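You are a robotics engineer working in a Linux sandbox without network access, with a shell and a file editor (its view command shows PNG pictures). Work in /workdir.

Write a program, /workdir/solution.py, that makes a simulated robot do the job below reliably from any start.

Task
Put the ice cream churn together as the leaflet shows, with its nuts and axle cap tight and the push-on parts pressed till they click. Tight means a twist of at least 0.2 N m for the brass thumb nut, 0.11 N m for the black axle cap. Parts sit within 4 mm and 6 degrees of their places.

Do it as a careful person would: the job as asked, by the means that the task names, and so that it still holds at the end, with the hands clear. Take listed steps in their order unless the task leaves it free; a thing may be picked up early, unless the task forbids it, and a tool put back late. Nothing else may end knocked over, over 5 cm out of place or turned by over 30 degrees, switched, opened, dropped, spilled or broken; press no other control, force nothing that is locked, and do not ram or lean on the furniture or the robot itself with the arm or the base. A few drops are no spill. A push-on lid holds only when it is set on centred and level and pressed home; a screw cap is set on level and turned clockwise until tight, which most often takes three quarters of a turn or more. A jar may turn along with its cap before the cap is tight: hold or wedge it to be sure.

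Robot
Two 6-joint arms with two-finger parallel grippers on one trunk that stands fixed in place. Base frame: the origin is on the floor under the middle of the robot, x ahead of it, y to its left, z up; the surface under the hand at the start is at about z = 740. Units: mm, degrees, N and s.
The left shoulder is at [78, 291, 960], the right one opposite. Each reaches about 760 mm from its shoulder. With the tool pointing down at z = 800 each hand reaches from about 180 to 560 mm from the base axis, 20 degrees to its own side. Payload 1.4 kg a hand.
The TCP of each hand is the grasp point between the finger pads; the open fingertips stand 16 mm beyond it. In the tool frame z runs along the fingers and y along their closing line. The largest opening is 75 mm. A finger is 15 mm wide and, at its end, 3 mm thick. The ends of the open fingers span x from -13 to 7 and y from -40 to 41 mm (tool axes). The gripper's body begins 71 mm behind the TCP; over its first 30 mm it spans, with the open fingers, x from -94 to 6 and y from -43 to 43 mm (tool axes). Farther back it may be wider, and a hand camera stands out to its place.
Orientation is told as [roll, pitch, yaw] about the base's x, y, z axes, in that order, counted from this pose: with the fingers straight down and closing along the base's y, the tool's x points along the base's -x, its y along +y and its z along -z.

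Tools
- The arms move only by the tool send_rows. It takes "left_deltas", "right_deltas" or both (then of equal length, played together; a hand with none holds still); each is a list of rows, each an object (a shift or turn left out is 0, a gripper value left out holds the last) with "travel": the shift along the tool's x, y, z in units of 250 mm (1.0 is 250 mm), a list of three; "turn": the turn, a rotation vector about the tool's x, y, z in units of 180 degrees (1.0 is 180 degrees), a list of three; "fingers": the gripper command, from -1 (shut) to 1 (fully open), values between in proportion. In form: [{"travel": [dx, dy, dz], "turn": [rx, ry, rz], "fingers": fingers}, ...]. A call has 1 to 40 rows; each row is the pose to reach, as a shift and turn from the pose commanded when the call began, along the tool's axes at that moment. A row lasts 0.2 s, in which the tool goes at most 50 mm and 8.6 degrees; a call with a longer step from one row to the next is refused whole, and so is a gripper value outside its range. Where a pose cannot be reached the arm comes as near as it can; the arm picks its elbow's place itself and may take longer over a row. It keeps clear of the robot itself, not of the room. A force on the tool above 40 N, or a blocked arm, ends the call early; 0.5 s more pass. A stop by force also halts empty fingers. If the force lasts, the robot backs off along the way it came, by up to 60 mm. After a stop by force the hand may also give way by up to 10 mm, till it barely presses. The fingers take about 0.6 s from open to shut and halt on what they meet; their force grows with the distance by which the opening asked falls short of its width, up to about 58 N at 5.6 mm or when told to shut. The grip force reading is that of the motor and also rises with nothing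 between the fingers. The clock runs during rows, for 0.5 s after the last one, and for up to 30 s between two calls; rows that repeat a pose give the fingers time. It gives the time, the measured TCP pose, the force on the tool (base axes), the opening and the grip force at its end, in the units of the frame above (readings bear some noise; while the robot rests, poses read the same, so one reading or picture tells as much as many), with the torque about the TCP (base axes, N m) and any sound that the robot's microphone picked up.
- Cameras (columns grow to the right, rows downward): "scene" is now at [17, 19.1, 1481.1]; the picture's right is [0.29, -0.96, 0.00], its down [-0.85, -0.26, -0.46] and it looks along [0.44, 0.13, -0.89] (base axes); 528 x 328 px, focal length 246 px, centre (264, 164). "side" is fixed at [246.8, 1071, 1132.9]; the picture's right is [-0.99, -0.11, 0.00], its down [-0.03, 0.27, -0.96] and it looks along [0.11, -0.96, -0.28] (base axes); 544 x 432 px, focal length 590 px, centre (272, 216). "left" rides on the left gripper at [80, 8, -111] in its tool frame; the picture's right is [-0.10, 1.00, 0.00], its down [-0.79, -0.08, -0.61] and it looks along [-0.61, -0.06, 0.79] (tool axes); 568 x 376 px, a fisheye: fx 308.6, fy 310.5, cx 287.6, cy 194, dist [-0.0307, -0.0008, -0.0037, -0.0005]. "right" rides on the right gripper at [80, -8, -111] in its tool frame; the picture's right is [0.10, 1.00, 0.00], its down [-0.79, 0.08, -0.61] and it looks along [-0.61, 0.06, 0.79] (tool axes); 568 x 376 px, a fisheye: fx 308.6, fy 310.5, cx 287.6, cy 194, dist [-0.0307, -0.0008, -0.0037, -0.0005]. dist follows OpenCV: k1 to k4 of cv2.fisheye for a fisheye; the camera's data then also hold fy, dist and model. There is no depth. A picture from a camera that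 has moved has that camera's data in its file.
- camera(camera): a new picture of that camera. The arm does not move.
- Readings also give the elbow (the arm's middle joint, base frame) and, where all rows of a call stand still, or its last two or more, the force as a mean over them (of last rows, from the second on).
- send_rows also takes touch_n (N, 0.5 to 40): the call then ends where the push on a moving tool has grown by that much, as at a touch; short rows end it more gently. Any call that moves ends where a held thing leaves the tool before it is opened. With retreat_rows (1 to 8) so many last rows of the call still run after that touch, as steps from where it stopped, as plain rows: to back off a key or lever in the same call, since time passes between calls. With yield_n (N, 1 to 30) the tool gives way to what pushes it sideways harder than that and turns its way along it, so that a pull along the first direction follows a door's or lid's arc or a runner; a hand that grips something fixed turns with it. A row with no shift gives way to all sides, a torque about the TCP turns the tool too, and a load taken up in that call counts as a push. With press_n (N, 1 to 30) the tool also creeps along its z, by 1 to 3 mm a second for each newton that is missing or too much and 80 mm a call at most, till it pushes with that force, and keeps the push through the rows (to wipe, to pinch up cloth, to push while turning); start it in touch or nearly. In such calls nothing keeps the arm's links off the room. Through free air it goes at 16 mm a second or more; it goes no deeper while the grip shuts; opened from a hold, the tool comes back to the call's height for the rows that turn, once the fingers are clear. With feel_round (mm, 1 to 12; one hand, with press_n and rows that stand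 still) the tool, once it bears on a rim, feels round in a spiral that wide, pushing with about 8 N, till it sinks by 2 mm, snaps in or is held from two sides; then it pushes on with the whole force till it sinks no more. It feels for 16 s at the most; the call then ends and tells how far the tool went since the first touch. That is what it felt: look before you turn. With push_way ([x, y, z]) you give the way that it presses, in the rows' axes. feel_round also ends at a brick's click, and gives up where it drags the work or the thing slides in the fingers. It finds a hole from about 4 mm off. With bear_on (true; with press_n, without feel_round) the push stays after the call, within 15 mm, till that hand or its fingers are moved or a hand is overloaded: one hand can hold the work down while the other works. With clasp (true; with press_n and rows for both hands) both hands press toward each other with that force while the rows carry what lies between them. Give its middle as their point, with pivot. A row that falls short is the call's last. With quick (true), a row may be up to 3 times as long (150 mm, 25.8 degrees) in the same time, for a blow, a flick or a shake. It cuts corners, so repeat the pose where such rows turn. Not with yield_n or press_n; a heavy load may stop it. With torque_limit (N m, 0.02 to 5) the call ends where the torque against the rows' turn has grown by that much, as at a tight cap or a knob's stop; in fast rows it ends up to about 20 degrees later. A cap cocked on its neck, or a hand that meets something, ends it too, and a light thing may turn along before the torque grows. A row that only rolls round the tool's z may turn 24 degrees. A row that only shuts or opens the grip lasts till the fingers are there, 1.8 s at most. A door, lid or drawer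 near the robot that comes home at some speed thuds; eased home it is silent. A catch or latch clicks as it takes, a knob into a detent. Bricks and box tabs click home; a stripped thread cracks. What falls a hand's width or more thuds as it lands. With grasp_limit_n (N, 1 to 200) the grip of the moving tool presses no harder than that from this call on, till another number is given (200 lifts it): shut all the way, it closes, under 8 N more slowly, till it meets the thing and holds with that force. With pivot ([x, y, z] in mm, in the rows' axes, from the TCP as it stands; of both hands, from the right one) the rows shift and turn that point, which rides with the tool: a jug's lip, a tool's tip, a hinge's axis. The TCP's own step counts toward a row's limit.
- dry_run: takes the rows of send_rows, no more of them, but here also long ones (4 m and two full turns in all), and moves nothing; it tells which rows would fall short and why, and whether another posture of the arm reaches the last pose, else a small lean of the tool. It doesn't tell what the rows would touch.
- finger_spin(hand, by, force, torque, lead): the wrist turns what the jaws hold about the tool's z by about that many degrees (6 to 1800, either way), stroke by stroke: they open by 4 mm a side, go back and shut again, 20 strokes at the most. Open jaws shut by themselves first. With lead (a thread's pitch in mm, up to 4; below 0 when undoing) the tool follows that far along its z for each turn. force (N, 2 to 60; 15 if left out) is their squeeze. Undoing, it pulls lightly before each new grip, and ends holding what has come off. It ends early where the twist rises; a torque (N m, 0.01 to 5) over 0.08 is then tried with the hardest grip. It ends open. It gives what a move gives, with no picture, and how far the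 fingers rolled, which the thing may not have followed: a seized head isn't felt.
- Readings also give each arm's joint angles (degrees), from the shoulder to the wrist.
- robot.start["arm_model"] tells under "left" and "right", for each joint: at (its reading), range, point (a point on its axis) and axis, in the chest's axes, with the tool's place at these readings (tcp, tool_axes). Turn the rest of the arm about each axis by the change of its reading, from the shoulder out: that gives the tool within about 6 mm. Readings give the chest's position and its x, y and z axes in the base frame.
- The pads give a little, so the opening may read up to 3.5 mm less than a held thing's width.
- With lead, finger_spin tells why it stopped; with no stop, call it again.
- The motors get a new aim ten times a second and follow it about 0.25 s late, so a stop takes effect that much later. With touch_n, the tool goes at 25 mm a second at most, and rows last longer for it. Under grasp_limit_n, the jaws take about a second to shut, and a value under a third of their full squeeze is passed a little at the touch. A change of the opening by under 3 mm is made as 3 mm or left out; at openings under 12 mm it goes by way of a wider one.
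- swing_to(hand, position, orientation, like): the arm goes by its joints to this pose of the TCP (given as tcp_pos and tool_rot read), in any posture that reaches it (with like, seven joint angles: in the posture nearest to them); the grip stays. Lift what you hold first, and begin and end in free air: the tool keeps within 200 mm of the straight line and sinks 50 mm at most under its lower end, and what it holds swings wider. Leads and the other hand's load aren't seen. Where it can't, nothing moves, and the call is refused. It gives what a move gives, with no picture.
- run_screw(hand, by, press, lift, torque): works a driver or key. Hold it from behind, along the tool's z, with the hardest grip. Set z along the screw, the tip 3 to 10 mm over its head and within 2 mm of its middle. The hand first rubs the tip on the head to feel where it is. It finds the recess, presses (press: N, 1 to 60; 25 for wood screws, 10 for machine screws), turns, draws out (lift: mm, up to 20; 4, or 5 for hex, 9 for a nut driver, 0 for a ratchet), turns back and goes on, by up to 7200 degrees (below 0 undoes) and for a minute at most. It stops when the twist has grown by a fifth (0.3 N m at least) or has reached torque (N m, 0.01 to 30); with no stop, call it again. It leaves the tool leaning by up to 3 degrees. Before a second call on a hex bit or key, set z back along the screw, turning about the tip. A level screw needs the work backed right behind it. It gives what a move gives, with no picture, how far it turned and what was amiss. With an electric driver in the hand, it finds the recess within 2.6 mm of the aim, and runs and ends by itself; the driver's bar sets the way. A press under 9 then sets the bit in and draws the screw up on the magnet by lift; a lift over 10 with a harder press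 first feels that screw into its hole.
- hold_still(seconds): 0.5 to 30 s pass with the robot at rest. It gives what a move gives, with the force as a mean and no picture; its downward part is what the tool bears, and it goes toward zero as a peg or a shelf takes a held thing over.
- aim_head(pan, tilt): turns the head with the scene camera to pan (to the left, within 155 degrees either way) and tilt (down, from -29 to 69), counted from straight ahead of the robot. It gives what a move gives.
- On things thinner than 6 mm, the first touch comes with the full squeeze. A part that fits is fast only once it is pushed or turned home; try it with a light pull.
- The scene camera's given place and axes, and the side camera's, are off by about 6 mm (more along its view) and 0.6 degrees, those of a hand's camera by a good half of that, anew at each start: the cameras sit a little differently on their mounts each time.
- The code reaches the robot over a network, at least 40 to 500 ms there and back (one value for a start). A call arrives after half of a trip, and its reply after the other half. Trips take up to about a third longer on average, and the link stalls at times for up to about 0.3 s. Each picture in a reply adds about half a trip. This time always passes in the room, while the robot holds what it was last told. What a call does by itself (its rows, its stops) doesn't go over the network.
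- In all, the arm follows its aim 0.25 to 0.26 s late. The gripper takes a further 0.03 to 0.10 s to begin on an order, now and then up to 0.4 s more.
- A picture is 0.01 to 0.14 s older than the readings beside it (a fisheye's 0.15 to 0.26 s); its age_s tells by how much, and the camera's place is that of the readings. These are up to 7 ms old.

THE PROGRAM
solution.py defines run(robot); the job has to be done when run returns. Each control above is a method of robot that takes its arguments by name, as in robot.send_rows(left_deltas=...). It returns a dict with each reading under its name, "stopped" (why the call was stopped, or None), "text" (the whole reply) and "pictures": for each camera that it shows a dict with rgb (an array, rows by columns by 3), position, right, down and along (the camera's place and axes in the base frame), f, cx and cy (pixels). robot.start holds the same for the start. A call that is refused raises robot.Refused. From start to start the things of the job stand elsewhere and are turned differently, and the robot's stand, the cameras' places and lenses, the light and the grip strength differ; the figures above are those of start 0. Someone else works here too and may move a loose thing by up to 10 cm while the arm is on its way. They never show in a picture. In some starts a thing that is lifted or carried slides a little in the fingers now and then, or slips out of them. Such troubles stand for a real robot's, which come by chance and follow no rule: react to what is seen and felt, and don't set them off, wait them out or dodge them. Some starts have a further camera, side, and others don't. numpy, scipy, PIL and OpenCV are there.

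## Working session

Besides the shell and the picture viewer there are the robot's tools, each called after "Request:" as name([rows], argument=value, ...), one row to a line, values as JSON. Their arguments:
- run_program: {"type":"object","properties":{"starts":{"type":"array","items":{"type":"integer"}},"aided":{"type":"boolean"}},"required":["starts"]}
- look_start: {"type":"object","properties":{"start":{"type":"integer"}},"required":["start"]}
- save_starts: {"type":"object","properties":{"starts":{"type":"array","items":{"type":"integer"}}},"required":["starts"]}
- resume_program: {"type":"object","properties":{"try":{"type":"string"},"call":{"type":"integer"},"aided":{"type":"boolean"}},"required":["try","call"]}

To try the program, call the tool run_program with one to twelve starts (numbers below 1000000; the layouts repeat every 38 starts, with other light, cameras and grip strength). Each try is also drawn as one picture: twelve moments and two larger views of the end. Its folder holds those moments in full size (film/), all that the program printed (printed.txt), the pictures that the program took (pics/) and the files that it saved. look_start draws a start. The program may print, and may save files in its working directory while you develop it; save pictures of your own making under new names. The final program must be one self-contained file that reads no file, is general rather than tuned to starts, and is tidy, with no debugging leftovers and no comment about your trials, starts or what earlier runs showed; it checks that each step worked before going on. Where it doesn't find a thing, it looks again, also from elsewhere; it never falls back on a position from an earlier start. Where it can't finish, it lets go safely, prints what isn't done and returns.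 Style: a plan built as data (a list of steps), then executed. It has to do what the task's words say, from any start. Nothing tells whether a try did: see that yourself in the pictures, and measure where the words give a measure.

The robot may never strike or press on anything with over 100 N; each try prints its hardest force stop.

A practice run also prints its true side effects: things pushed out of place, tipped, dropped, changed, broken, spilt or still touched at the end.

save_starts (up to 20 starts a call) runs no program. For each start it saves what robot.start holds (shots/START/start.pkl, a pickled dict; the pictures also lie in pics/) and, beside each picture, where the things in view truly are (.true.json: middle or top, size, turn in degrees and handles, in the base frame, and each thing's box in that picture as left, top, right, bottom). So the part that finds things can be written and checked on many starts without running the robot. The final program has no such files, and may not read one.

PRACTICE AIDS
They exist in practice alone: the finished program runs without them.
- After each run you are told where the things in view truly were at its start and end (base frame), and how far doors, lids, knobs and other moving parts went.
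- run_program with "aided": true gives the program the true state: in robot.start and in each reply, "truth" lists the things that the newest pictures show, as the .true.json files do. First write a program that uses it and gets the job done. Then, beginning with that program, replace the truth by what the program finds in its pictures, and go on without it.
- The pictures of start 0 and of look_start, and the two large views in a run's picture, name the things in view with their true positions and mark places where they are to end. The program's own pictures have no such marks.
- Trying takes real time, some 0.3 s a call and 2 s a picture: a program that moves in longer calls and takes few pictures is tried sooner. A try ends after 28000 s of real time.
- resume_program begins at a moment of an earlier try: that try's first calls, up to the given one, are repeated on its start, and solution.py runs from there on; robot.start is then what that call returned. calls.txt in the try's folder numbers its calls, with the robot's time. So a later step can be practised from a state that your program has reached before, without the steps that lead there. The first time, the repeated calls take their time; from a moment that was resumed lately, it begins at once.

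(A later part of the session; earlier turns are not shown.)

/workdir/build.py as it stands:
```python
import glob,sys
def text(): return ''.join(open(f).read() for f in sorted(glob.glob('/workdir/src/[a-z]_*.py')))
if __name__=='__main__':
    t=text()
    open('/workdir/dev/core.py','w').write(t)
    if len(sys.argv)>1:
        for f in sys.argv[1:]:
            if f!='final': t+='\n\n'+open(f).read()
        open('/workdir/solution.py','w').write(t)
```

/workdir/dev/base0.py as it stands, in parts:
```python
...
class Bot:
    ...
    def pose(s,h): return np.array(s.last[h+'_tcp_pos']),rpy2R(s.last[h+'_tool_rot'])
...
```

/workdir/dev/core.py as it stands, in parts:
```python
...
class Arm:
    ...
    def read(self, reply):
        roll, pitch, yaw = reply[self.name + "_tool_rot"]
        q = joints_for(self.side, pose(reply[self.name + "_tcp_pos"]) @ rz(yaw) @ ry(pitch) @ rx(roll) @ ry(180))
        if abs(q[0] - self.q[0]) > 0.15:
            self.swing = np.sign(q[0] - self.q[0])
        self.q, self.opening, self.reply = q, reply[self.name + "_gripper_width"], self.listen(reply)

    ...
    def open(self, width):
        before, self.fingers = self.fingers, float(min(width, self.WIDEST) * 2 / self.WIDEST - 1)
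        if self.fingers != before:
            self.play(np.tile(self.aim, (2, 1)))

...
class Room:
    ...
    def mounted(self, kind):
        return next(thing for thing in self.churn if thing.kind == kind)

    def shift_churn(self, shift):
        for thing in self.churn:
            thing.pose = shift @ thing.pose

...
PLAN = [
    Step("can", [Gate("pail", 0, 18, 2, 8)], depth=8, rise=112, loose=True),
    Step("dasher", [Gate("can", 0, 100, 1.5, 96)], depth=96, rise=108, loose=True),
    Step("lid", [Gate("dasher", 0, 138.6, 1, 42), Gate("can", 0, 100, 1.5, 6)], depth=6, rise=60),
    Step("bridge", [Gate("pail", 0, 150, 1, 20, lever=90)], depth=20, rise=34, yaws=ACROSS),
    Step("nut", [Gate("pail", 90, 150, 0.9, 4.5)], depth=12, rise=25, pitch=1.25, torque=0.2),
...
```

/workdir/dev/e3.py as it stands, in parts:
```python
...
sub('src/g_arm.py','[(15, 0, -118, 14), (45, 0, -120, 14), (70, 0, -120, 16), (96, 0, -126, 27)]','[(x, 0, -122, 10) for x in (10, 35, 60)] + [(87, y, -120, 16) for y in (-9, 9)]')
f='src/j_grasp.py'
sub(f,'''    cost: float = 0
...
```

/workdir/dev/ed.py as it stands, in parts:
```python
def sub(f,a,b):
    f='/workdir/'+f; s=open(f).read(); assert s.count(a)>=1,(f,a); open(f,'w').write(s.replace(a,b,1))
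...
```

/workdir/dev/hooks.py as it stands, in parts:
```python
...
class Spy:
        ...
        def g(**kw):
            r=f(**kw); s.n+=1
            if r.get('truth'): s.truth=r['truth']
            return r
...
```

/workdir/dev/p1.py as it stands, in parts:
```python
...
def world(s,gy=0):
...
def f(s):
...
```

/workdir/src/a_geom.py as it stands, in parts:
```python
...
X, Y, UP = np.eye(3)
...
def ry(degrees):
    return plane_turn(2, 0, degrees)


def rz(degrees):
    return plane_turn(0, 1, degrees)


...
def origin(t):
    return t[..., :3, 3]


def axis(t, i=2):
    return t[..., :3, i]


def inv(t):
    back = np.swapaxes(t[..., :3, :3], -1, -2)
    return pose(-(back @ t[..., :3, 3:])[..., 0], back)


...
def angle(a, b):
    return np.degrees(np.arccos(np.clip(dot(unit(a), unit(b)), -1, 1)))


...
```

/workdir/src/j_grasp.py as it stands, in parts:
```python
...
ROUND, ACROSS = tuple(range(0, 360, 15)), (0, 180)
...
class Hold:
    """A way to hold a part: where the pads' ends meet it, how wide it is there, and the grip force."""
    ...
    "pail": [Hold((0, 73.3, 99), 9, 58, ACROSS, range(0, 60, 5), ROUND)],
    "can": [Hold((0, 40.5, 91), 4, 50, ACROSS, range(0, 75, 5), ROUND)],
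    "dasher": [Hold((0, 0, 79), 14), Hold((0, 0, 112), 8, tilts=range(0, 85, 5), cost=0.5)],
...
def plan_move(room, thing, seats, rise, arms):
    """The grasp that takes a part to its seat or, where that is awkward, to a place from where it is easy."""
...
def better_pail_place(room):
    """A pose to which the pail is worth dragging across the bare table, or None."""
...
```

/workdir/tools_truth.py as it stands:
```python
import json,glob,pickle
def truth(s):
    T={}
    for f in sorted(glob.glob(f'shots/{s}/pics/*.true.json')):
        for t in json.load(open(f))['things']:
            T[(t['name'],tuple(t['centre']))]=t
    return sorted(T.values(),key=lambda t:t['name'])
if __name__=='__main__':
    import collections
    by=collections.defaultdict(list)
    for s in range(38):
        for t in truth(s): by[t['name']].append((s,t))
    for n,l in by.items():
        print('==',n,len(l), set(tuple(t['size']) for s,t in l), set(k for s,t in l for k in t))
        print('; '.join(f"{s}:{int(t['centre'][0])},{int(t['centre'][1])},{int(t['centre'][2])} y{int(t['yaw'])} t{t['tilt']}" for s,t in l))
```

```bash
cd /workdir && cat src/k_handle.py src/l_mount.py
```

```text
# ---------------------------------------------------------------- picking up and putting down

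def marks_of(thing):
    points = thing.shape.outline(thing.shape.centre + 300 * thing.pose[2, :3] + 1)[0]
    return apply(thing.pose, points[::len(points) // 20 + 1])


def locate_part(room, thing, views, reach):
    return find_again(Chart(views, thing.middle - reach, thing.middle + reach), thing, room.others(thing))


def locate_churn(room, pail, views, reach):
    """Measures all that is mounted, after a search if the pail has been moved. Tells whether it is there."""
    def locked():
        for view in views:
            view.nudge = np.zeros(6)
            view.place()
        return np.median([lock_on(view, room.churn, room.things) for view in views]) > 0.28

    if not locked():
        found = search(Chart(views, pail.middle - reach, pail.middle + reach), "pail", room.others(*room.churn), UPRIGHT)
        shifts = at(*found.middle[:2], pail.pose[2, 3]) @ rz(np.arange(360)) @ inv(level(pail.pose))
        shift = shifts[sum(edge_score(views, thing.kind, shifts @ thing.pose) for thing in room.churn).argmax()]
        room.shift_churn(shift)
        if not locked():
            room.shift_churn(inv(shift))
            return False
    for view in views:
        view.scatter = View.SCATTER
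    for reaches in (2,), (3, 2, 1.5):
        for thing in room.churn:
            if thing.kind in SPINNING:
                respin(views, thing, room.things)
            place = thing.step.seats(room)[0] if thing.step else level(pail.pose, TABLE)
            thing.expect(pose(origin(place)) @ rz(heading(axis(thing.pose, 0))), SEATED)
        adjust(views, room.churn, reaches, room.things)
    return True


def seek_out(room, arm, thing, like, locate):
    """Finds a thing near where it was last seen and returns close views of it, or None.
    Where it has gone, looks again from farther off."""
    extra = 0
    room.make_way(arm)
    arm.open(Arm.WIDEST)
    for _ in range(5):
        middle = thing.middle
        views = room.look_at(arm, marks_of(thing), 150 + thing.shape.radius + extra, 3, like)
        if not locate(room, thing, views, thing.shape.radius + 70 + extra):
            if extra > 150:
                break
            extra += 100
        elif extra or norm(thing.middle - middle) > 25:
            extra = 0
        else:
            return views
    return None


def inspect(room, arm, thing, like):
    if views := seek_out(room, arm, thing, like, locate_part):
        thing.expect_at_rest(1)
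        adjust(views, [thing], (2, 1.5, 1.5), room.things)
        near = norm(room.spots[..., :2] - thing.middle[:2]) < 60
        room.boards[near] = tint_share(views, room.spots[near] + TABLE * UP, WOOD) < 0.2
    return views


def inspect_churn(room, arm):
    if views := seek_out(room, arm, room.mounted("pail"), arm.q, locate_churn):
        return views
    raise Trouble("the pail is nowhere to be seen")


def take_hold(room, thing, grasp, views):
    """Brings the open fingers to a part, with a last look from close by, and shuts them on it."""
    arm, group = grasp.arm, room.churn if thing.mounted else [thing]
    arm.open(grasp.hold.width + grasp.hold.slack + 16)
    room.go(arm, arm.joints(thing.pose @ grasp.tool @ at(z=-32)), rest=3)
    view, match = arm.look(), thing.match
    if lock_on(view, group, room.things) < 0.5 * match and thing.sightings > 30:
        raise Trouble(f"the {thing.kind} has moved")
    if not thing.mounted:
        view.scatter = 1.5 * View.SCATTER
        thing.expect_at_rest(1)
        adjust(views + [view], [thing], (2, 1.5), room.things)
    arm.steer_by(view)
    tool = thing.pose @ grasp.tool
    arm.slide(tool, 0.2)
    for within in (2.5, 4.5):
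        arm.settle(tool, PAD, 0.6, tries=3)
        if norm(apply(arm.tool, PAD) - apply(tool, PAD)) < within:
            break
    else:
        raise Trouble(f"the fingers did not get to the {thing.kind}")
    arm.shut(grasp.hold.force)
    if not grasp.hold.met(arm.opening):
        raise Trouble(f"the fingers missed the {thing.kind}")


def fit_in_hand(room, thing, view):
    """Fits a held part to a view, searching more widely if it matches worse than before. Returns how far
    it is off its expected place, along the camera's ray and across."""
    mount, usual = view.arm.calibration.mount, thing.match
    for spread in IN_HAND, (6, 0.3, 6, 2, 12, 2):
        start, found = thing.pose, []
        for move in likely_moves(view, [thing], room.things, spread, inv(mount) @ pose(PAD)):
            thing.pose = mount @ move @ inv(mount) @ start
            adjust([view], [thing], (3, 2, 1.5), room.things, steady=True)
            found.append((thing.match * (0.92 if found else 1), thing.pose))
        thing.match, thing.pose = max(found, key=lambda pair: pair[0])
        if thing.match > 0.7 * usual:
            break
    off = thing.middle - apply(thing.expected, thing.shape.centre)
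    return dot(off, thing.ray), norm(np.cross(off, thing.ray))


def pick(room, thing, grasp, views):
    arm = grasp.arm
    take_hold(room, thing, grasp, views)
    off = (apply(inv(arm.tool) @ thing.pose @ grasp.tool, PAD) - PAD) * [1, 0, 1]
    arm.held, thing.holder, thing.hold, thing.farther = thing, arm, grasp.hold, 0
    thing.pose = pose(off) @ inv(grasp.tool)
    thing.expect(thing.pose, IN_HAND, grasp.tool @ pose(PAD))
    thing.farther = np.clip(fit_in_hand(room, thing, arm.look())[0], -3.5, 3.5)
    thing.pose = pose(-thing.farther * thing.ray) @ thing.pose
    thing.expect(thing.pose, IN_HAND, thing.frame)
    room.rise(arm)


def follow(room, thing, view):
    """Measures a held part again, since it may have slid in the fingers. A small shift that shows
    only in its size is not to be trusted."""
    if not thing.hold.met(view.opening):
        raise Trouble(f"the {thing.kind} has slipped")
    along, across = fit_in_hand(room, thing, view)
    if across < 1.2 and abs(along) < 3.5:
        thing.pose = pose(-along * thing.ray) @ thing.pose


def release(room, arm):
    """Eases off, opens the fingers and lifts them clear."""
    arm.relax()
    if thing := arm.held:
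        thing.pose, thing.holder, arm.held = arm.tool @ thing.pose, None, None
    arm.open(arm.opening + 12)
    room.rise(arm)


def easiest(room, arm, ends, rise):
    """Which of the ends the held part is best taken to."""
    tools = ends @ inv(arm.held.pose)
    gaps = room.clearance(arm, tools, arm.opening + 8, ["table"], load=False)
    ease = np.minimum(arm.margin(tools, rise), 3 * (gaps + 2))
    if ease.max() <= 0:
        raise Trouble(f"the {arm.held.kind} sits badly in the fingers")
    return (10 / np.maximum(ease, 0.01) + blindness(room, tools)).argmin()


def put_down(room, arm, ends):
    """Sets the held part on the table."""
    thing = arm.held
    end = ends[easiest(room, arm, ends, 22)]
    room.go(arm, arm.joints(at(z=22) @ end @ inv(thing.pose)), rest=3)
    if thing.hold.met(arm.opening):
        follow(room, thing, arm.look())
    arm.slide(end @ inv(thing.pose), 0.1)
    arm.bear(1.5)
    release(room, arm)


def set_aside(room, arm):
    """Puts the held part on a free spot, upright if that can be done."""
    thing = arm.held
    spots = pose(free_spots(room, thing))[:, None]
    for rest in RESTS:
        with contextlib.suppress(Trouble):
            return put_down(room, arm, (spots @ resting(thing.kind, rz(ROUND) @ rest)).reshape(-1, 4, 4))
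    raise Trouble(f"there is no place for the {thing.kind}")


def fetch(room, thing, step):
    """Takes a part in a grasp that can set it on its seat, by way of the table if need be.
    Where it has been moved, other parts may have been moved too."""
    seats = step.seats(room)
    for _ in range(6):
        grasp, middle = plan_move(room, thing, seats, step.rise, room.arms), thing.middle
        arm = grasp.arm or min(room.arms, key=lambda arm: norm(arm.base - middle[:2]))
        views = inspect(room, arm, thing, arm.joints(thing.pose @ grasp.tool) if grasp.arm else arm.q)
        loose = [other for other in room.things if other.kind in HOLDS and not other.mounted]
        if not views:
            if thing not in survey_again(room, loose):
                raise Trouble(f"the {thing.kind} is nowhere to be seen")
        elif norm(thing.middle - middle) > 25 and len(loose) > 1:
            survey_again(room, [other for other in loose if other is not thing])
        elif (grasp := plan_move(room, thing, seats, step.rise, [arm])).arm:
            pick(room, thing, grasp, views)
            if grasp.ends is seats:
                return
            put_down(room, arm, grasp.ends)
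    raise Trouble(f"no hand can take the {thing.kind} to its place")


def draw_near(room):
    """Drags the pail to where the hands can work on it, if it stands badly."""
    pail = room.mounted("pail")
    if norm(pail.middle - room.workplace) > 25 and (goal := better_pail_place(room)) is not None:
        if arm := plan_grasp(room, pail, pail.pose, goal[None], 20, room.arms).arm:
            drag(room, arm, pail, goal)
    room.workplace = pail.middle


def drag(room, arm, pail, goal):
    start, views = pail.middle, inspect_churn(room, arm)
    grasp = plan_grasp(room, pail, pail.pose, goal[None], 20, [arm])
    if norm(pail.middle - start) > 10 or not grasp.arm:
        raise Trouble("the pail has moved")
    take_hold(room, pail, grasp, views)
    tool = inv(pail.pose) @ arm.tool
    goal[2, 3] = pail.pose[2, 3]
    arm.lead(arm.joints(pail.pose @ twist(np.linspace(0, untwist(inv(pail.pose) @ goal), 12)[1:]) @ tool), 0.12)
    for _ in range(4):
        if norm(origin(arm.tool @ inv(tool)) - origin(goal)) > 10:
            arm.glide(arm.aim + 0.6 * (arm.joints(goal @ tool) - arm.q), 0.1)
    room.shift_churn(level(arm.tool @ inv(tool), TABLE) @ inv(level(pail.pose, TABLE)))
    release(room, arm)
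    inspect_churn(room, arm)


# ---------------------------------------------------------------- putting parts together

def align(room, arm, step):
    """Measures in a new picture how the hand, and the part in it, stand to the churn."""
    kinds = {"pail", "bridge", *(gate.on for gate in step.gates)}
    view = arm.look()
    if arm.held:
        follow(room, arm.held, view)
    if lock_on(view, [thing for thing in room.churn if thing.kind in kinds], room.things) < 0.2:
        raise Trouble("the churn is not where it was")
    arm.steer_by(view)


class Fitting:
    """Guides a held part onto the churn."""

    HOVER = 6.0

    def __init__(self, room, arm, step):
        self.room, self.arm, self.step, self.part, self.clicks = room, arm, step, arm.held, arm.clicks
        self.yaw = rz(step.yaws[easiest(room, arm, step.seats(room), step.rise)])

    @property
    def clicked(self):
        return self.step.click and self.arm.clicks > self.clicks

    def place(self, gate):
        """Where a gate is; all count as turned like the last one."""
        return pose(origin(gate.place(self.room)), self.step.gates[-1].place(self.room)[:3, :3])

    def tool(self, place, height=0.0):
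        return place @ at(z=height) @ self.yaw @ inv(self.part.pose)

    def offset(self, place):
        """The part's x, y, z and yaw, counted from a place."""
        return untwist(inv(place) @ self.arm.tool @ self.part.pose @ inv(self.yaw))[[0, 1, 2, 5]]

    def approach(self, seat):
        self.room.go(self.arm, self.arm.joints(self.tool(seat, self.step.rise)), rest=3)
        align(self.room, self.arm, self.step)

    def lower(self, place, height):
        for _ in range(8):
            above = self.offset(place)[2]
            self.arm.slide(self.tool(place, max(height, above - 25)), 0.12)
            if above < height + 25:
                return
        raise Trouble(f"the {self.part.kind} is stuck")

    def poke(self, place, hover=HOVER):
        """Lowers the part lightly at a place, by the shoulder alone, and measures where it gets to."""
        arm = self.arm
        shoulder = np.degrees(1 / (norm(origin(place)[:2] - arm.base) - 20))
        if (sunk := hover - self.offset(place)[2]) > hover / 2:
            arm.relax()
            arm.lead(arm.q - sunk * shoulder * np.eye(6)[1], 0.1)
        arm.settle(self.tool(place), origin(self.part.pose), 0.4, hover * shoulder, tries=5)
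        arm.lead(arm.q + (self.offset(place)[2] + hover / 2) * shoulder * np.eye(6)[1], 0.04)
        arm.bear(2.5)
        align(self.room, arm, self.step)

    def entries(self, gate):
        """Pokes about, and yields each place at which the part sinks into the gate. Each poke tells something
        of how far the measurements are out, which is most along the camera's ray."""
        place, rng = self.place(gate), self.room.rng
        ray = rotate(inv(place) @ self.arm.tool, self.part.ray)
        errors = rng.standard_t(4, (3000, 3)) * [0.7, 0.7, 0.3] + rng.standard_t(4, (3000, 1)) * ray * [1, 1, 0]
        pokes, top, drop = [], -np.inf if self.step.torque else 0, min(0.55 * gate.travel, 4)

        def fits(off):
            miss = np.hypot(norm(off[..., :2]), gate.lever * np.radians(off[..., 2]))
            return 0.01 + 0.4 * (1 + np.tanh((gate.play - miss) / 0.7))

        for _ in range(14):
            belief = np.prod([np.ones(len(errors))] + [fit if z < top - drop else 1 - fit for z, fit in pokes], 0)
            aims = -errors[rng.choice(len(errors), 80, p=belief / belief.sum())]
            aim = aims[(fits(aims[:, None] + errors) @ belief).argmax()] * [1, 1, bool(gate.lever)]
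            if top == -np.inf:
                aim = (gate.play + 3) * X  # A touch beside the hole gives the height of the peg's top.
            self.poke(place @ at(*aim[:2]) @ rz(aim[2]))
            x, y, z, yaw = self.offset(place)
            if z < top - drop or self.clicked:
                yield place @ at(x, y) @ rz(yaw)
                if z < -5:
                    break
                top = z
            pokes.append((z, np.maximum(fits(aim + errors), fits([x, y, yaw] + errors))))
            top = max(top, z)
        raise Trouble(f"the {self.part.kind} does not go on")

    def push_home(self, seat):
        """Presses the part down, ever harder if it has to click. Tells whether it is home."""
        if self.offset(seat)[2] > 6:
            self.lower(seat, 3)
        if self.step.loose:
            self.poke(at(*self.room.mounted("pail").middle[:2], seat[2, 3]) @ pose(rotation=seat[:3, :3]), 3)
        for force in range(4, 35 if self.step.click else 5 if self.step.loose else 14, 3):
            if not self.clicked:
                self.arm.bear(force)
        if self.step.click:
            return self.clicked
        self.arm.bear(2)
        align(self.room, self.arm, self.step)
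        return self.offset(seat)[2] < 3.5

    def straighten(self, gate):
        """Leads what the part was pushed onto back to its own seat, from which it may have swung."""
        arm, base = self.arm, self.room.mounted(gate.on)
        arm.relax()
        align(self.room, arm, self.step)
        off = apply(base.step.seats(self.room)[0], gate.x * X) - origin(arm.tool @ self.part.pose)
        if norm(off[:2]) > 2:
            arm.settle(at(*off[:2]) @ arm.tool, origin(self.part.pose), 1, tries=4)

    def run(self):
        *first, last = self.step.gates
        self.part.step, self.part.hints = self.step, [self.place(last) @ at(z=-last.travel) @ self.yaw]
        self.approach(self.place(last) @ at(z=-self.step.depth))
        for gate in first:
            self.lower(self.place(gate), self.HOVER)
            next(self.entries(gate))
        self.lower(self.place(last), self.HOVER)
        for place in self.entries(last):
            if self.step.torque or self.push_home(place @ at(z=-self.step.depth)):
                break
        self.part.mounted = True
        if last.on in SPINNING and last.x:
            self.straighten(last)
        release(self.room, self.arm)


class Screwing:
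    """Screws a nut or cap down, stroke by stroke: briskly and with a light grip while it runs free,
    then in small steps and with a firm grip."""

    def __init__(self, room, part, step):
        self.room, self.part, self.step, self.hold = room, part, step, HOLDS[part.kind][0]
        self.seat, self.twists = step.seats(room)[0], [0.05] * 5
        self.arm, self.tools = plan_stroke(room, part, self.seat)

    @property
    def left(self):
        """The degrees that are left to turn, going by the thread."""
        return (self.step.depth - self.step.gates[-1].travel) / self.step.pitch * 360 - self.part.turned

    def load(self, last):
        """The last twists that were felt, beyond the friction of the wrist."""
        return np.array(self.twists[-last:]) - min(np.median(self.twists), 0.08)

    def turn(self, way, press, speed):
        arm = self.arm
        arm.glide(way[1:] + arm.lag(np.sign(np.diff(way, axis=0))) + arm.effort(origin(self.seat), -press * UP), speed)
        self.twists.append(arm.reply[arm.name + "_moment"][2])
        self.part.turned += 3 * (len(way) - 1)

    def grip(self, force):
        self.arm.shut(force)
        if not self.hold.met(self.arm.opening):
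            self.part.mounted = self.part.turned > 0
            raise Trouble(f"the fingers missed the {self.part.kind}")

    def stroke(self):
        """Grips and turns once. Tells whether the part is tight."""
        way = self.arm.joints(self.part.pose @ self.tools)
        done = int(np.clip((self.left - 45) / 3, 0, len(way) - 1)) if self.load(1)[0] < 0.1 else 0
        if done:
            self.grip(20)
            self.turn(way[:done + 1], 3, 2 if self.part.turned else 1)
        if done < len(way) - 1:
            self.grip(self.hold.force)
        while done < len(way) - 1:
            loaded = self.load(4).max() > 0.08
            ahead = done + (1 if loaded else 3)
            self.turn(way[done:ahead + 1], 7 if loaded else 3, 1)
            if done and self.load(2).min() > self.step.torque + 0.08:
                return True
            done = ahead
        return False

    def run(self):
        room, arm, part = self.room, self.arm, self.part
        room.make_way(arm)
        arm.open(self.hold.width + 14)
        room.go(arm, arm.joints(self.seat @ at(z=30) @ self.tools[0]), rest=3)
        for count in range(round((max(self.left, 0) + 1100) / (3 * len(self.tools)))):
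            part.pose = self.seat @ at(z=max(self.left, 0) / 360 * self.step.pitch)
            if count % 5 == 0:
                align(room, arm, self.step)
                arm.slide(part.pose @ self.tools[0], 0.2)
                arm.settle(part.pose @ self.tools[0], PAD, 1, tries=2)
            if self.stroke():
                return release(room, arm)
            arm.relax()
            arm.open(self.hold.width + 14)
            arm.lead(arm.joints(part.pose @ self.tools[::6][::-1]), 2, rest=2)
        raise Trouble(f"the {part.kind} does not get tight")


def check_seat(room, part, step):
    """Looks the churn over and makes sure that the part sits where it should, unless it was felt to."""
    for _ in range(2):
        part.pose = level(part.pose, step.seats(room)[0, 2, 3])
        inspect_churn(room, room.busy_arm)
        off = norm(origin(part.pose) - origin(step.seats(room)[0]))
        if step.click or step.torque or off < 3.8 and part.match > GOOD_MATCH:
            return
    part.mounted = False
    raise Trouble(f"the {part.kind} is not on its seat")
```

```bash
cd /workdir && cat src/m_plan.py src/g_arm.py src/h_room.py src/i_survey.py
```

```text
# ---------------------------------------------------------------- the plan

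@dataclass(frozen=True)
class Gate:
    """The top of a peg or a hole, at `x` and `z` on a mounted part. A part that comes within `play`
    of its middle slides on by `travel`. Where its yaw counts too, that acts on this `lever`."""
    on: str
    x: float
    z: float
    play: float
    travel: float
    lever: float = 0

    def place(self, room):
        return level(room.mounted(self.on).pose @ at(self.x, 0, self.z))


@dataclass(frozen=True)
class Step:
    """A part comes from `rise` above its seat, passes the gates and sits `depth` below the last one.
    There it may stand `loose` and need centring, have to `click`, or have to be screwed down a thread
    of this `pitch` to a `torque` (N m)."""
    part: str
    gates: list
    depth: float
    rise: float
    yaws: tuple = ROUND
    loose: bool = False
    click: bool = False
    pitch: float = 0
    torque: float = 0

    def seats(self, room):
        return self.gates[-1].place(room) @ at(z=-self.depth) @ rz(self.yaws)


PLAN = [
    Step("can", [Gate("pail", 0, 18, 2, 8)], depth=8, rise=112, loose=True),
    Step("dasher", [Gate("can", 0, 100, 1.5, 96)], depth=96, rise=108, loose=True),
    Step("lid", [Gate("dasher", 0, 138.6, 1, 42), Gate("can", 0, 100, 1.5, 6)], depth=6, rise=60),
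    Step("bridge", [Gate("pail", 0, 150, 1, 20, lever=90)], depth=20, rise=34, yaws=ACROSS),
    Step("nut", [Gate("pail", 90, 150, 0.9, 4.5)], depth=12, rise=25, pitch=1.25, torque=0.2),
    Step("nut", [Gate("pail", -90, 150, 0.9, 4.5)], depth=12, rise=25, pitch=1.25, torque=0.2),
    Step("small gear", [Gate("dasher", 0, 138.6, 0.9, 7)], depth=10.6, rise=23, click=True),
    Step("large gear", [Gate("bridge", 36, 49.6, 0.9, 37)], depth=37.6, rise=50),
    Step("cover", [Gate("bridge", 22, 12, 1.2, 3, lever=40)], depth=4, rise=52, yaws=(0,), click=True),
    Step("crank", [Gate("bridge", 36, 40, 0.9, 9)], depth=12, rise=33, yaws=(-90,), click=True),
    Step("cap", [Gate("bridge", 36, 49.6, 0.9, 4.6)], depth=8.6, rise=21, pitch=1, torque=0.11),
    Step("grip", [Gate("crank", 60, 24, 0.9, 11)], depth=14, rise=26, click=True),
]
ATTEMPTS = 6


def free_hands(room):
    """After a trouble: lifts each hand that was at work, and sets aside what it still holds."""
    for arm in room.arms:
        part = arm.held
        if part and not part.mounted and arm.opening > 1:
            arm.relax()
            room.rise(arm)
            set_aside(room, arm)
        elif norm(arm.q - Arm.PARKED) > 5:
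            release(room, arm)
            if part and not part.mounted:
                part.pose = at(*part.middle[:2]) @ resting(part.kind, UPRIGHT)


def recover(room):
    free_hands(room)
    inspect_churn(room, room.busy_arm)


def carry_out(room, step, part):
    if not part.mounted:
        if part.misses < ATTEMPTS / 2:
            draw_near(room)
        fetch(room, part, step)
        Fitting(room, part.holder, step).run()
    if step.torque:
        Screwing(room, part, step).run()
    check_seat(room, part, step)


def persist(room, step):
    """Carries a step out, recovering from troubles and trying again."""
    part = next(thing for thing in room.things if thing.kind == step.part and not thing.mounted)
    while part.misses < ATTEMPTS:
        try:
            if part.misses:
                recover(room)
            return carry_out(room, step, part)
        except MISHAPS as trouble:
            print(f"{step.part}: {trouble}")
            part.misses += 1
    raise Trouble(f"the {step.part} could not be fitted")


def run(robot):
    room, left = Room(robot), list(PLAN)
    try:
        survey(room)
        while left:
            persist(room, left[0])
            left.pop(0)
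        print("The churn is put together.")
    except MISHAPS as trouble:
        print(f"Stopped: {trouble}. Not done: {', '.join(step.part for step in left)}.")
        with contextlib.suppress(*MISHAPS):
            free_hands(room)
    with contextlib.suppress(*MISHAPS):
        room.make_way()


# ---------------------------------------------------------------- moving an arm

WEIGHTS = {"can": 1.6, "dasher": 0.5, "lid": 0.5, "bridge": 1.0}


class Trouble(Exception):
    """A step did not go as planned."""


# The other two come up where a search or a fit is left with nothing to work on.
MISHAPS = (Trouble, ValueError, IndexError)


class Arm:
    """Drives one arm by its joints, making up for their softness and friction."""

    STIFFNESS = np.radians([80, 80, 80, 10, 10, 10])
    FRICTION = np.array([0.25, 0.8, 0.45, 0.45, 0.4, 0.4])
    PARKED = np.array([-45, -15, 110, 80, 90, 0.0])
    WIDEST = 75.0

    def __init__(self, robot, name):
        self.robot, self.name, self.side = robot, name, SIDES[name]
        self.q, self.swing, self.held, self.fingers, self.clicks = np.zeros(6), 0, None, 1.0, 0
        self.base = np.array([60, 300 * self.side])
        self.read(robot.start)
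        self.aim, self.drift = self.q, np.eye(4)
        self.lags = np.outer([-1, 1], self.FRICTION)
        picture = self.lens = robot.start["pictures"].get(name) or self.picture()
        u, _, v = np.linalg.svd(np.transpose([picture["right"], picture["down"], picture["along"]]))
        self.calibration = Calibration(self.side, inv(links(self.side, self.q)[-1]) @ pose(picture["position"], u @ v))

    def read(self, reply):
        roll, pitch, yaw = reply[self.name + "_tool_rot"]
        q = joints_for(self.side, pose(reply[self.name + "_tcp_pos"]) @ rz(yaw) @ ry(pitch) @ rx(roll) @ ry(180))
        if abs(q[0] - self.q[0]) > 0.15:
            self.swing = np.sign(q[0] - self.q[0])
        self.q, self.opening, self.reply = q, reply[self.name + "_gripper_width"], self.listen(reply)

    def listen(self, reply):
        self.clicks += any(word in reply["text"].partition("heard:")[2] for word in ("snap", "click"))
        return reply

    @property
    def tool(self):
        """The tool's true pose; `drift` is what the last picture showed it to be off the calibration."""
        return self.drift @ self.calibration.tool(self.q, self.swing)

    def joints(self, tool):
        return self.calibration.joints(inv(self.drift) @ tool, self.swing)

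    def margin(self, tools, rise=0):
        """Degrees to the nearest end of a joint's range, at these tool poses and `rise` above them."""
        return np.min([joint_margin(self.calibration.rough_joints(at(z=z) @ tools)) for z in {0, rise}], 0)

    def picture(self):
        return self.listen(self.robot.camera(camera=self.name))["pictures"][self.name]

    def look(self):
        return View(self, self.picture())

    def steer_by(self, view):
        self.drift = view.tool @ inv(self.calibration.tool(view.q, view.swing))

    def play(self, aims, **options):
        """Sends one row for each set of joint aims."""
        batch = 10 if options.get("quick") else 20
        for some in np.split(aims, range(batch, len(aims) - 1, batch)):
            steps = untwist(inv(links(self.side, self.aim)[-1]) @ links(self.side, some)[-1])
            rows = [{"travel": list(s[:3] / 250), "turn": list(s[3:] / 180), "fingers": self.fingers} for s in steps]
            try:
                self.read(self.robot.send_rows(**{self.name + "_deltas": rows}, **options))
            except self.robot.Refused as refusal:
                raise Trouble(f"a move was refused: {refusal}") from refusal
            self.aim = some[-1]
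            if self.reply["stopped"] or "out of reach" in self.reply["text"]:
                why = self.reply["stopped"] or "out of reach"
                self.rebase()
                raise Trouble(f"the {self.name} arm was stopped: {why}")

    def rebase(self):
        """Sets the aim to where the arm stands, after the robot has changed it by itself."""
        self.aim = self.q
        with contextlib.suppress(self.robot.Refused):
            self.read(self.robot.swing_to(hand=self.name, position=self.reply[self.name + "_tcp_pos"],
                                          orientation=self.reply[self.name + "_tool_rot"]))

    def glide(self, aims, speed=1.0, rest=1):
        """Leads the aim through these joint angles at a share of the full speed, then rests some rows."""
        if np.isnan(aims).any():
            raise Trouble("a pose is out of reach")
        aims = np.vstack([self.aim, np.clip(aims, JOINT_RANGE[:, 0] + 0.3, JOINT_RANGE[:, 1] - 0.3)])
        fine = np.vstack([np.linspace(a, b, 12, endpoint=False) for a, b in zip(aims, aims[1:])] + [aims[-1]])
        tools = links(self.side, fine)[-1]
        steps = untwist(inv(tools[:-1]) @ tools[1:])
        gone = np.r_[0, np.cumsum(np.maximum(norm(steps[:, :3]) / 45, norm(steps[:, 3:]) / 8))] / speed
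        marks = np.linspace(0, gone[-1], int(gone[-1]) + 2)[1:]
        self.play(np.transpose([np.interp(np.r_[marks, [gone[-1]] * rest], gone, j) for j in fine.T]), quick=speed > 1)

    def lag(self, way):
        """How far the aim has to lead each joint to move it that way (-1, 0 or 1)."""
        lag = self.lags.mean(0) + way * (self.lags[1] - self.lags[0]) / 2
        if self.held:
            lag = lag + self.effort(apply(self.tool, self.held.middle), WEIGHTS.get(self.held.kind, 0.15) * UP)
        return lag

    def lead(self, postures, speed=1.0, rest=1, effort=0):
        """Takes the joints through these postures."""
        postures = np.vstack([self.q, postures])
        leads = self.lag(np.sign(np.diff(postures, axis=0))) + effort
        self.glide(np.stack([postures[:-1] + leads, postures[1:] + leads], 1).reshape(-1, 6), speed, rest)

    def move(self, postures, speed=1.0, rest=1):
        """Moves through free air, and learns how far the joints trail their aims."""
        before, goal = np.vstack([self.q, postures])[-2:]
        self.lead(postures, speed, rest)
        for lags, way in zip(self.lags, (-1, 1)):
            lags += 0.6 * np.clip(goal - self.q, -0.3, 0.3) * (np.sign(goal - before) == way)

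    def line(self, tool):
        """Postures along the straight line to a pose."""
        way = untwist(inv(self.tool) @ tool)
        return self.joints(self.tool @ twist(np.linspace(0, way, int(norm(way) / 12) + 2)[1:]))

    def slide(self, tool, speed=0.3, rest=1):
        self.lead(self.line(tool), speed, rest)

    def settle(self, tool, point, within, raised=0.0, tries=6):
        """Brings a point of the tool frame exactly to where this pose has it, but for `raised`
        degrees of the shoulder. The stiff joints stay where they stick once they are near."""
        lift = raised * np.eye(6)[1]
        for _ in range(tries):
            off = self.joints(tool) - self.q - lift
            off[abs(off) < [0.25, 0.15, 0.25, 0.5, 0.5, 0.25]] = 0
            spots = apply(self.drift @ self.calibration.tool(self.q + lift + off + np.eye(3, 6, 3) * [[1], [1], [0]],
                                                             np.sign(off[0]) or self.swing), point)[:, :2]
            slopes, miss = (spots[:2] - spots[2]).T, apply(tool, point)[:2] - spots[2]
            if norm(miss) < within and not off.any():
                break
            trim = np.linalg.solve(slopes.T @ slopes + 0.3 * np.eye(2), slopes.T @ miss)
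            off[3:5] += trim * (abs(trim) > within / 8)
            self.move(self.q + off, 0.03)

    def effort(self, point, force, moment=np.zeros(3)):
        """How far the aim has to lead the joints for a force at a point and a moment."""
        return joint_torques(self.side, links(self.side, self.q), point, force, moment) / self.STIFFNESS

    def bear(self, force):
        """Presses what it holds straight down, and eases off in all other directions."""
        effort = self.effort(apply(self.tool, origin(self.held.pose)), -force * UP)
        self.glide(self.q + self.lag(np.clip(2 * effort, -1, 1)) + effort, 0.1, 2)

    def relax(self):
        self.glide(self.q + self.lag(0), 0.2)

    def open(self, width):
        before, self.fingers = self.fingers, float(min(width, self.WIDEST) * 2 / self.WIDEST - 1)
        if self.fingers != before:
            self.play(np.tile(self.aim, (2, 1)))

    def shut(self, force):
        self.fingers = -1.0
        self.play(np.tile(self.aim, (6, 1)), grasp_limit_n=force)


def hand_balls(opening):
    """Balls (x, y, z, radius) in the tool frame that cover fingers, gripper and camera."""
    balls = []
    for z, back, thick, count in [(13, -4.5, 3, 4), (8, -9, 4, 4), (2, -14, 5, 5), (-6, -20, 6.5, 5), (-16, -27, 9, 5),
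                                  (-28, -35, 14, 4), (-42, -47, 20, 4), (-58, -68, 26, 4)]:
        balls += [(x, sign * (opening + thick) / 2, z, thick / 2)
                  for x in np.linspace(back, 7 - thick / 2, count) for sign in (-1, 1)]
    balls += [(x, y, -80, 17) for x in (-80, -56, -32, -8) for y in (-40, -20, 0, 20, 40)]
    balls += [(-44, 0, z, 42) for z in (-115, -150, -185)]
    return np.array(balls + [(x, 0, -122, 10) for x in (10, 35, 60)] + [(87, y, -120, 16) for y in (-9, 9)])


# ---------------------------------------------------------------- keeping clear, and looking

class Room:
    """The arms and everything known to stand around them.

    For each of the `spots` on the table, `bare` tells how far the bare table reaches around it, and `boards`
    whether a close look showed a board on it. `workplace` is where the pail was last found to stand well.
    """

    def __init__(self, robot):
        self.arms = [Arm(robot, name) for name in SIDES]
        self.things, self.rng = [], np.random.default_rng(0)
        self.spots = self.bare = self.boards = None
        self.workplace = np.zeros(3)

    @property
    def churn(self):
        return [thing for thing in self.things if thing.mounted]

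    @property
    def busy_arm(self):
        return max(self.arms, key=lambda arm: norm(arm.q - Arm.PARKED))

    def mounted(self, kind):
        return next(thing for thing in self.churn if thing.kind == kind)

    def shift_churn(self, shift):
        for thing in self.churn:
            thing.pose = shift @ thing.pose

    def others(self, *things):
        return [other for other in self.things if other not in things and not other.holder]

    def chart(self, views):
        chart = Chart(views, (150, -650), (880, 750))
        self.spots, self.bare = chart.spots, bare_table(chart)
        self.boards = np.zeros_like(self.bare)
        return chart

    def look_up(self, layer, points):
        return sample(layer, (points[..., :2] - self.spots[0, 0, :2]) / Chart.CELL)

    def clearance(self, arm, tools, opening=None, spare=(), load=True):
        """Least gap between the arm, with what it holds, and the things not spared. The gap of the
        upper parts counts less, since they are less surely placed."""
        frames = links(arm.side, np.nan_to_num(joints_for(arm.side, tools)))
        balls = hand_balls(arm.opening if opening is None else opening)
        if arm.held and load:
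            hull = arm.held.shape.hull
            hull = apply(arm.held.pose, hull[::len(hull) // 70 + 1])
            balls = np.r_[balls, np.c_[hull, np.zeros(len(hull))]]
        forearm = np.linspace(origin(frames[2]), origin(frames[3]), 6, axis=-2)
        points = np.concatenate([apply(tools, balls[:, :3]), forearm], -2)
        radii = np.r_[balls[:, 3] + 4 * (balls[:, 2] < -50), [50] * 6]
        body = [norm(np.maximum(points[..., ::2] - [155, 880], 0)) - 18, norm(points[..., :2]) - 45,
                norm(points[..., :2] - [60, -300 * arm.side]) - 70, points[..., 1] - WALL]
        gaps = np.min(body, 0) - radii
        gaps = np.minimum(gaps, points[..., 2] - np.where((radii < 3) & ("table" in spare), TABLE, BOARD + radii))
        for thing in self.things:
            if thing not in spare and not thing.holder:
                near = norm(points - thing.middle) < thing.shape.radius + radii + 25
                if near.any():
                    gaps[near] = np.minimum(gaps[near], thing.distance(points[near]) - np.broadcast_to(radii, near.shape)[near])
        return gaps.min(-1)

    def gap_at(self, arm, q):
        return self.clearance(arm, arm.calibration.tool(q))

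    def passable(self, arm, a, b, gaps):
        """Whether the way between two postures keeps clear; near its ends their own gaps will do."""
        length = norm((b - a) * [8, 8, 6, 4, 3, 2])
        gone = np.linspace(0, length, int(length / 12) + 3)
        need = [np.interp(far, (0, 50, 160), (min(gap - 0.5, 6), np.clip(gap - 0.5, 2, 8), 15))
                for gap, far in zip(gaps, (gone, gone[::-1]))]
        return (self.gap_at(arm, np.linspace(a, b, len(gone))) >= np.minimum(*need)).all()

    def route(self, arm, goal):
        if joint_margin(goal) < -3:
            raise Trouble("a pose is out of reach")
        ends = np.array([arm.q, goal])
        gaps = self.gap_at(arm, ends)
        if self.passable(arm, *ends, gaps):
            return [goal]
        for size in (3, 6, 10, 15, 22, 30):
            stops = []
            for end, gap in zip(ends, gaps):
                near = end + size * self.rng.normal([0, -1, 0, 0, 0, 0], [0.5, 0.5, 0.8, 1, 0.3, 0.3], (16, 6))
                tool = links(arm.side, end)[-1]
                near = np.r_[joints_for(arm.side, np.array([at(z=5 * size) @ tool, tool @ at(z=-5 * size)])), near]
                near = near[joint_margin(near) > 1]
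                stops.append([q for q in near[self.gap_at(arm, near) > 20][:5] if self.passable(arm, end, q, (gap, 20))])
            for a, b in sorted(itertools.product(*stops), key=lambda pair: norm(pair[0] - pair[1])):
                if self.passable(arm, a, b, (20, 20)):
                    return [a, b, goal]
        raise Trouble("no clear way was found")

    def go(self, arm, goal, rest=1):
        """Moves to a posture along a clear way."""
        way, arm.drift = self.route(arm, goal), np.eye(4)
        arm.move(way, 0.7 if arm.held else 1, rest)

    def make_way(self, arm=None):
        """Parks all arms but this one."""
        for other in self.arms:
            if other is not arm and norm(other.q - Arm.PARKED) > 5:
                self.go(other, Arm.PARKED)

    def rise(self, arm):
        """Lifts the hand straight up, till it is clear or can go no higher."""
        tools = at(z=np.arange(10, 150, 10)) @ arm.tool
        way = arm.joints(tools)
        if count := (np.minimum.accumulate(joint_margin(way)) > 0).sum():
            arm.lead(way[:1 + np.minimum(self.clearance(arm, tools[:count]), 25).argmax()], 0.2)

    def viewpoints(self, arm, marks, distance, count, like):
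        """Clear postures, not far from `like`, that show the marks from different sides."""
        n, middle, mount = 3000, marks.mean(0), arm.calibration.mount
        out = heading(middle - [60, 300 * arm.side, 0])
        lean = rz(out) @ ry(-self.rng.uniform(-10, 45, n)) @ rx(self.rng.normal(0, 12, n))
        facing = lean @ rz(self.rng.uniform(-115, 115, n)) @ ry(180) @ pose(rotation=mount[:3, :3])
        ray = unit(np.c_[self.rng.normal(0, 0.15, n), self.rng.uniform(-0.45, 0.05, n), np.ones(n)])
        cameras = pose(middle) @ facing @ pose(-ray * distance * self.rng.uniform(0.9, 1.35, (n, 1)))
        q = arm.calibration.rough_joints(cameras @ inv(mount))
        ways = unit(origin(cameras) - middle)
        keep = np.flatnonzero((joint_margin(q) > 3) & (ways[:, 2] > 0.4))[:400]
        keep = keep[self.gap_at(arm, q[keep]) > 20]
        if not len(keep):
            raise Trouble("there is no place to look from")
        q, cameras, ways = q[keep], cameras[keep], ways[keep]
        p = apply(inv(cameras), marks).reshape(-1, 3)
        lens = View(arm, arm.lens)
        seen = sample(lens.clear, lens.project(p)) > 0
        for thing in self.things:
            if thing.holder is arm:
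                seen &= ~thing.shape.hides(apply(inv(thing.pose) @ mount, p), origin(inv(thing.pose) @ mount))
            elif not thing.holder and thing.kind != "cover":
                eyes = np.repeat(origin(inv(thing.pose) @ cameras), len(marks), 0)
                seen &= ~thing.shape.hides(np.tile(apply(inv(thing.pose), marks), (len(q), 1)), eyes)
        merit = 3 * seen.reshape(len(q), -1).mean(1) - norm(q - like) / 120 - norm(origin(cameras) - middle) / distance
        chosen = []
        for _ in range(count):
            chosen.append(merit.argmax())
            merit = merit - 1.2 * np.exp(-(angle(ways, ways[chosen[-1]]) / 28) ** 2)
        return q[chosen[::-1]]

    def look_at(self, arm, marks, distance, count, like):
        views = []
        for q in self.viewpoints(arm, marks, distance, count, like):
            self.go(arm, q, rest=3)
            views.append(arm.look())
        return views


# ---------------------------------------------------------------- taking stock

SURVEY = {
    "left": [(-33, 30, 81, 79, 53, 92), (13, 10, 96, 72, 59, 109), (20, 48, 27, 85, 90, 100), (35, 12, 76, 73, 99, 97),
             (37, -1, 109, 64, 112, 82), (60, 16, 98, 72, 130, -109), (47, 19, 79, 70, 122, -105),
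             (22, 49, 27, 85, 110, -100), (0, 17, 83, 81, 128, -96), (-25, -6, 119, 30, 99, -107),
             (-29, -11, 105, 59, 88, -76), (-22, 8, 80, 84, 90, 0), (-5, 5, 88, 78, 83, -10)],
    "right": [(-28, 30, 81, 79, 56, 92), (-10, 5, 90, 75, 80, 70), (13, 10, 96, 72, 59, 109), (12, 48, 27, 85, 90, 100),
              (35, 12, 76, 73, 99, 97), (37, -1, 109, 64, 112, 82), (35, 10, 78, 84, 90, 0), (60, 16, 98, 72, 130, -109),
              (47, 19, 79, 70, 122, -105), (38, 49, 27, 85, 105, -100), (40, -6, 119, 45, 99, -107),
              (25, -11, 105, 69, 88, -56), (8, 8, 82, 82, 83, 10)],
}
STOCK = ["pail", "bridge", "large gear", "crank", "nut", "nut", "small gear", "grip", "lid", "can", "dasher", "cap", "cover"]


def survey(room):
    """Looks over the table with both hands, calibrates them and finds every part."""
    views = []
    for arm in room.arms:
        arm.move(Arm.PARKED)
    for arm in room.arms:
        for q in SURVEY[arm.name]:
            arm.move(q, rest=3)
            views.append(arm.look())
        arm.move(Arm.PARKED)
        calibrate_mount(arm, [view for view in views if view.arm is arm])
    calibrate_by_details(room.arms, views)
    room.things = [find_leaflet(Chart(views, (420, -550), (1000, 750)))]
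    chart = room.chart(views)
    for kind in STOCK:
        room.things.append(search(chart, kind, room.things, LYING if kind == "grip" else UPRIGHT))
    parts = room.things[1:]
    parts[0].expect(level(parts[0].pose, TABLE), (8, 8, 0.3, 0.1, 0.1, 30))
    adjust(views, parts, (3, 2, 2), parts, room.arms)
    for part in parts[1:]:
        part.expect_at_rest(0.5)
    adjust(views, parts, (2, 1.5, 1.5), parts, room.arms)


def survey_again(room, things):
    """Looks over the whole table again, from new places, for parts that may have been moved.
    Returns those that were seen."""
    views = []
    for arm in room.arms:
        room.make_way(arm)
        for q in SURVEY[arm.name] + room.rng.uniform(-2, 2, (len(SURVEY[arm.name]), 6)):
            if room.gap_at(arm, q) > 20:
                room.go(arm, q, rest=3)
                views.append(arm.look())
    chart = room.chart(views)
    return [thing for i, thing in enumerate(things)
            if find_again(chart, thing, room.others(*things[i:]), 0.6 * GOOD_MATCH)]
```

```bash
cd /workdir/dev && cat ed.py && python3 - <<'E'
from ed import *
sub('src/j_grasp.py','''    "can": [Hold((0, 40.5, 91), 4, 50, ACROSS, range(0, 75, 5), ROUND)],''','''    "can": [Hold((0, 40.5, 91), 4, 50, ACROSS, range(0, 60, 5), ROUND),
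            Hold((0, 40.5, 95), 4, 58, ACROSS, range(55, 75, 5), ROUND, cost=1)],''')
E
cd /workdir && python3 build.py && cat > dev/t42.py <<'E'
exec(open('/workdir/dev/p1.py').read().split("def f(s)")[0])
room=world(15); b=better_pail_place(room); room.shift_churn(b@inv(room.mounted('pail').pose))
th=[t for t in room.things if t.kind=='can'][0]; p=th.pose; st=PLAN[0]; arm=room.arms[0]
print(origin(p))
for a in range(0,360,60):
    th.pose=pose(origin(p))@rz(a)@ry(7)
    seats=st.seats(room); g=plan_move(room,th,seats,st.rise,room.arms)
    print(a,g.cost,g.arm and (g.hold.point,angle(axis(g.tool),-UP),g.ends is seats))
E
python3 dev/t42.py; python3 - <<'E'
import sys; sys.path.insert(0,'/workdir')
from tools_truth import truth
import numpy as np
for s in range(38):
    T=truth(s); o=[]
    for t in T:
        c=np.array(t['centre']); d=min(np.hypot(c[0]-60,c[1]-300),np.hypot(c[0]-60,c[1]+300))
        if d>660 and 'board' not in t['name'] and 'leaf' not in t['name']: o.append((t['name'].split()[-1],int(d),t['tilt']))
    if o: print(s,o)
E
```

```text
def sub(f,a,b):
    f='/workdir/'+f; s=open(f).read(); assert s.count(a)>=1,(f,a); open(f,'w').write(s.replace(a,b,1))
def between(f,a,b,new):
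    f='/workdir/'+f; s=open(f).read(); i=s.index(a); j=s.index(b,i+1) if b else len(s); open(f,'w').write(s[:i]+new+s[j:])
[727. 524. 745.]
0 9.887431047390486 ((0, 40.5, 95), 65.0, False)
60 9.819636403787367 ((0, 40.5, 95), 65.0, False)
120 7.04394785478383 ((0, 40.5, 91), 54.99999999999999, True)
180 5.716182472163562 ((0, 40.5, 91), 45.00000000000001, True)
240 6.353633082412548 ((0, 40.5, 91), 50.0, True)
300 7.541569230218938 ((0, 40.5, 91), 54.99999999999999, False)
4 [('dasher', 733, 0)]
8 [('can', 684, 0)]
15 [('can', 703, 7), ('grip', 664, 89)]
27 [('dasher', 698, 0)]
34 [('grip', 676, 89)]
37 [('grip', 676, 88)]
```

```bash
cd /workdir && python3 build.py dev/hooks.py dev/main.py && wc -l solution.py && python3 -c "import ast;ast.parse(open('solution.py').read())" && df -h /workdir | tail -1 && cat dev/lg.sh
```

```text
2273 solution.py
/dev/vda        252G  2.9G   79G   4% /
#!/bin/bash
# lg.sh RUN_START FROM TO [extra grep -v pattern]
awk -v a=$2 -v b=$3 '$1>=a && $1<=b' /workdir/runs/${1/_/_start}/log.txt | grep -v -E "${4:-search |stroke|bear |lower|  follow}" | sed -e "s/\['.*'persist', /[/" | cut -c1-${W:-175}
```

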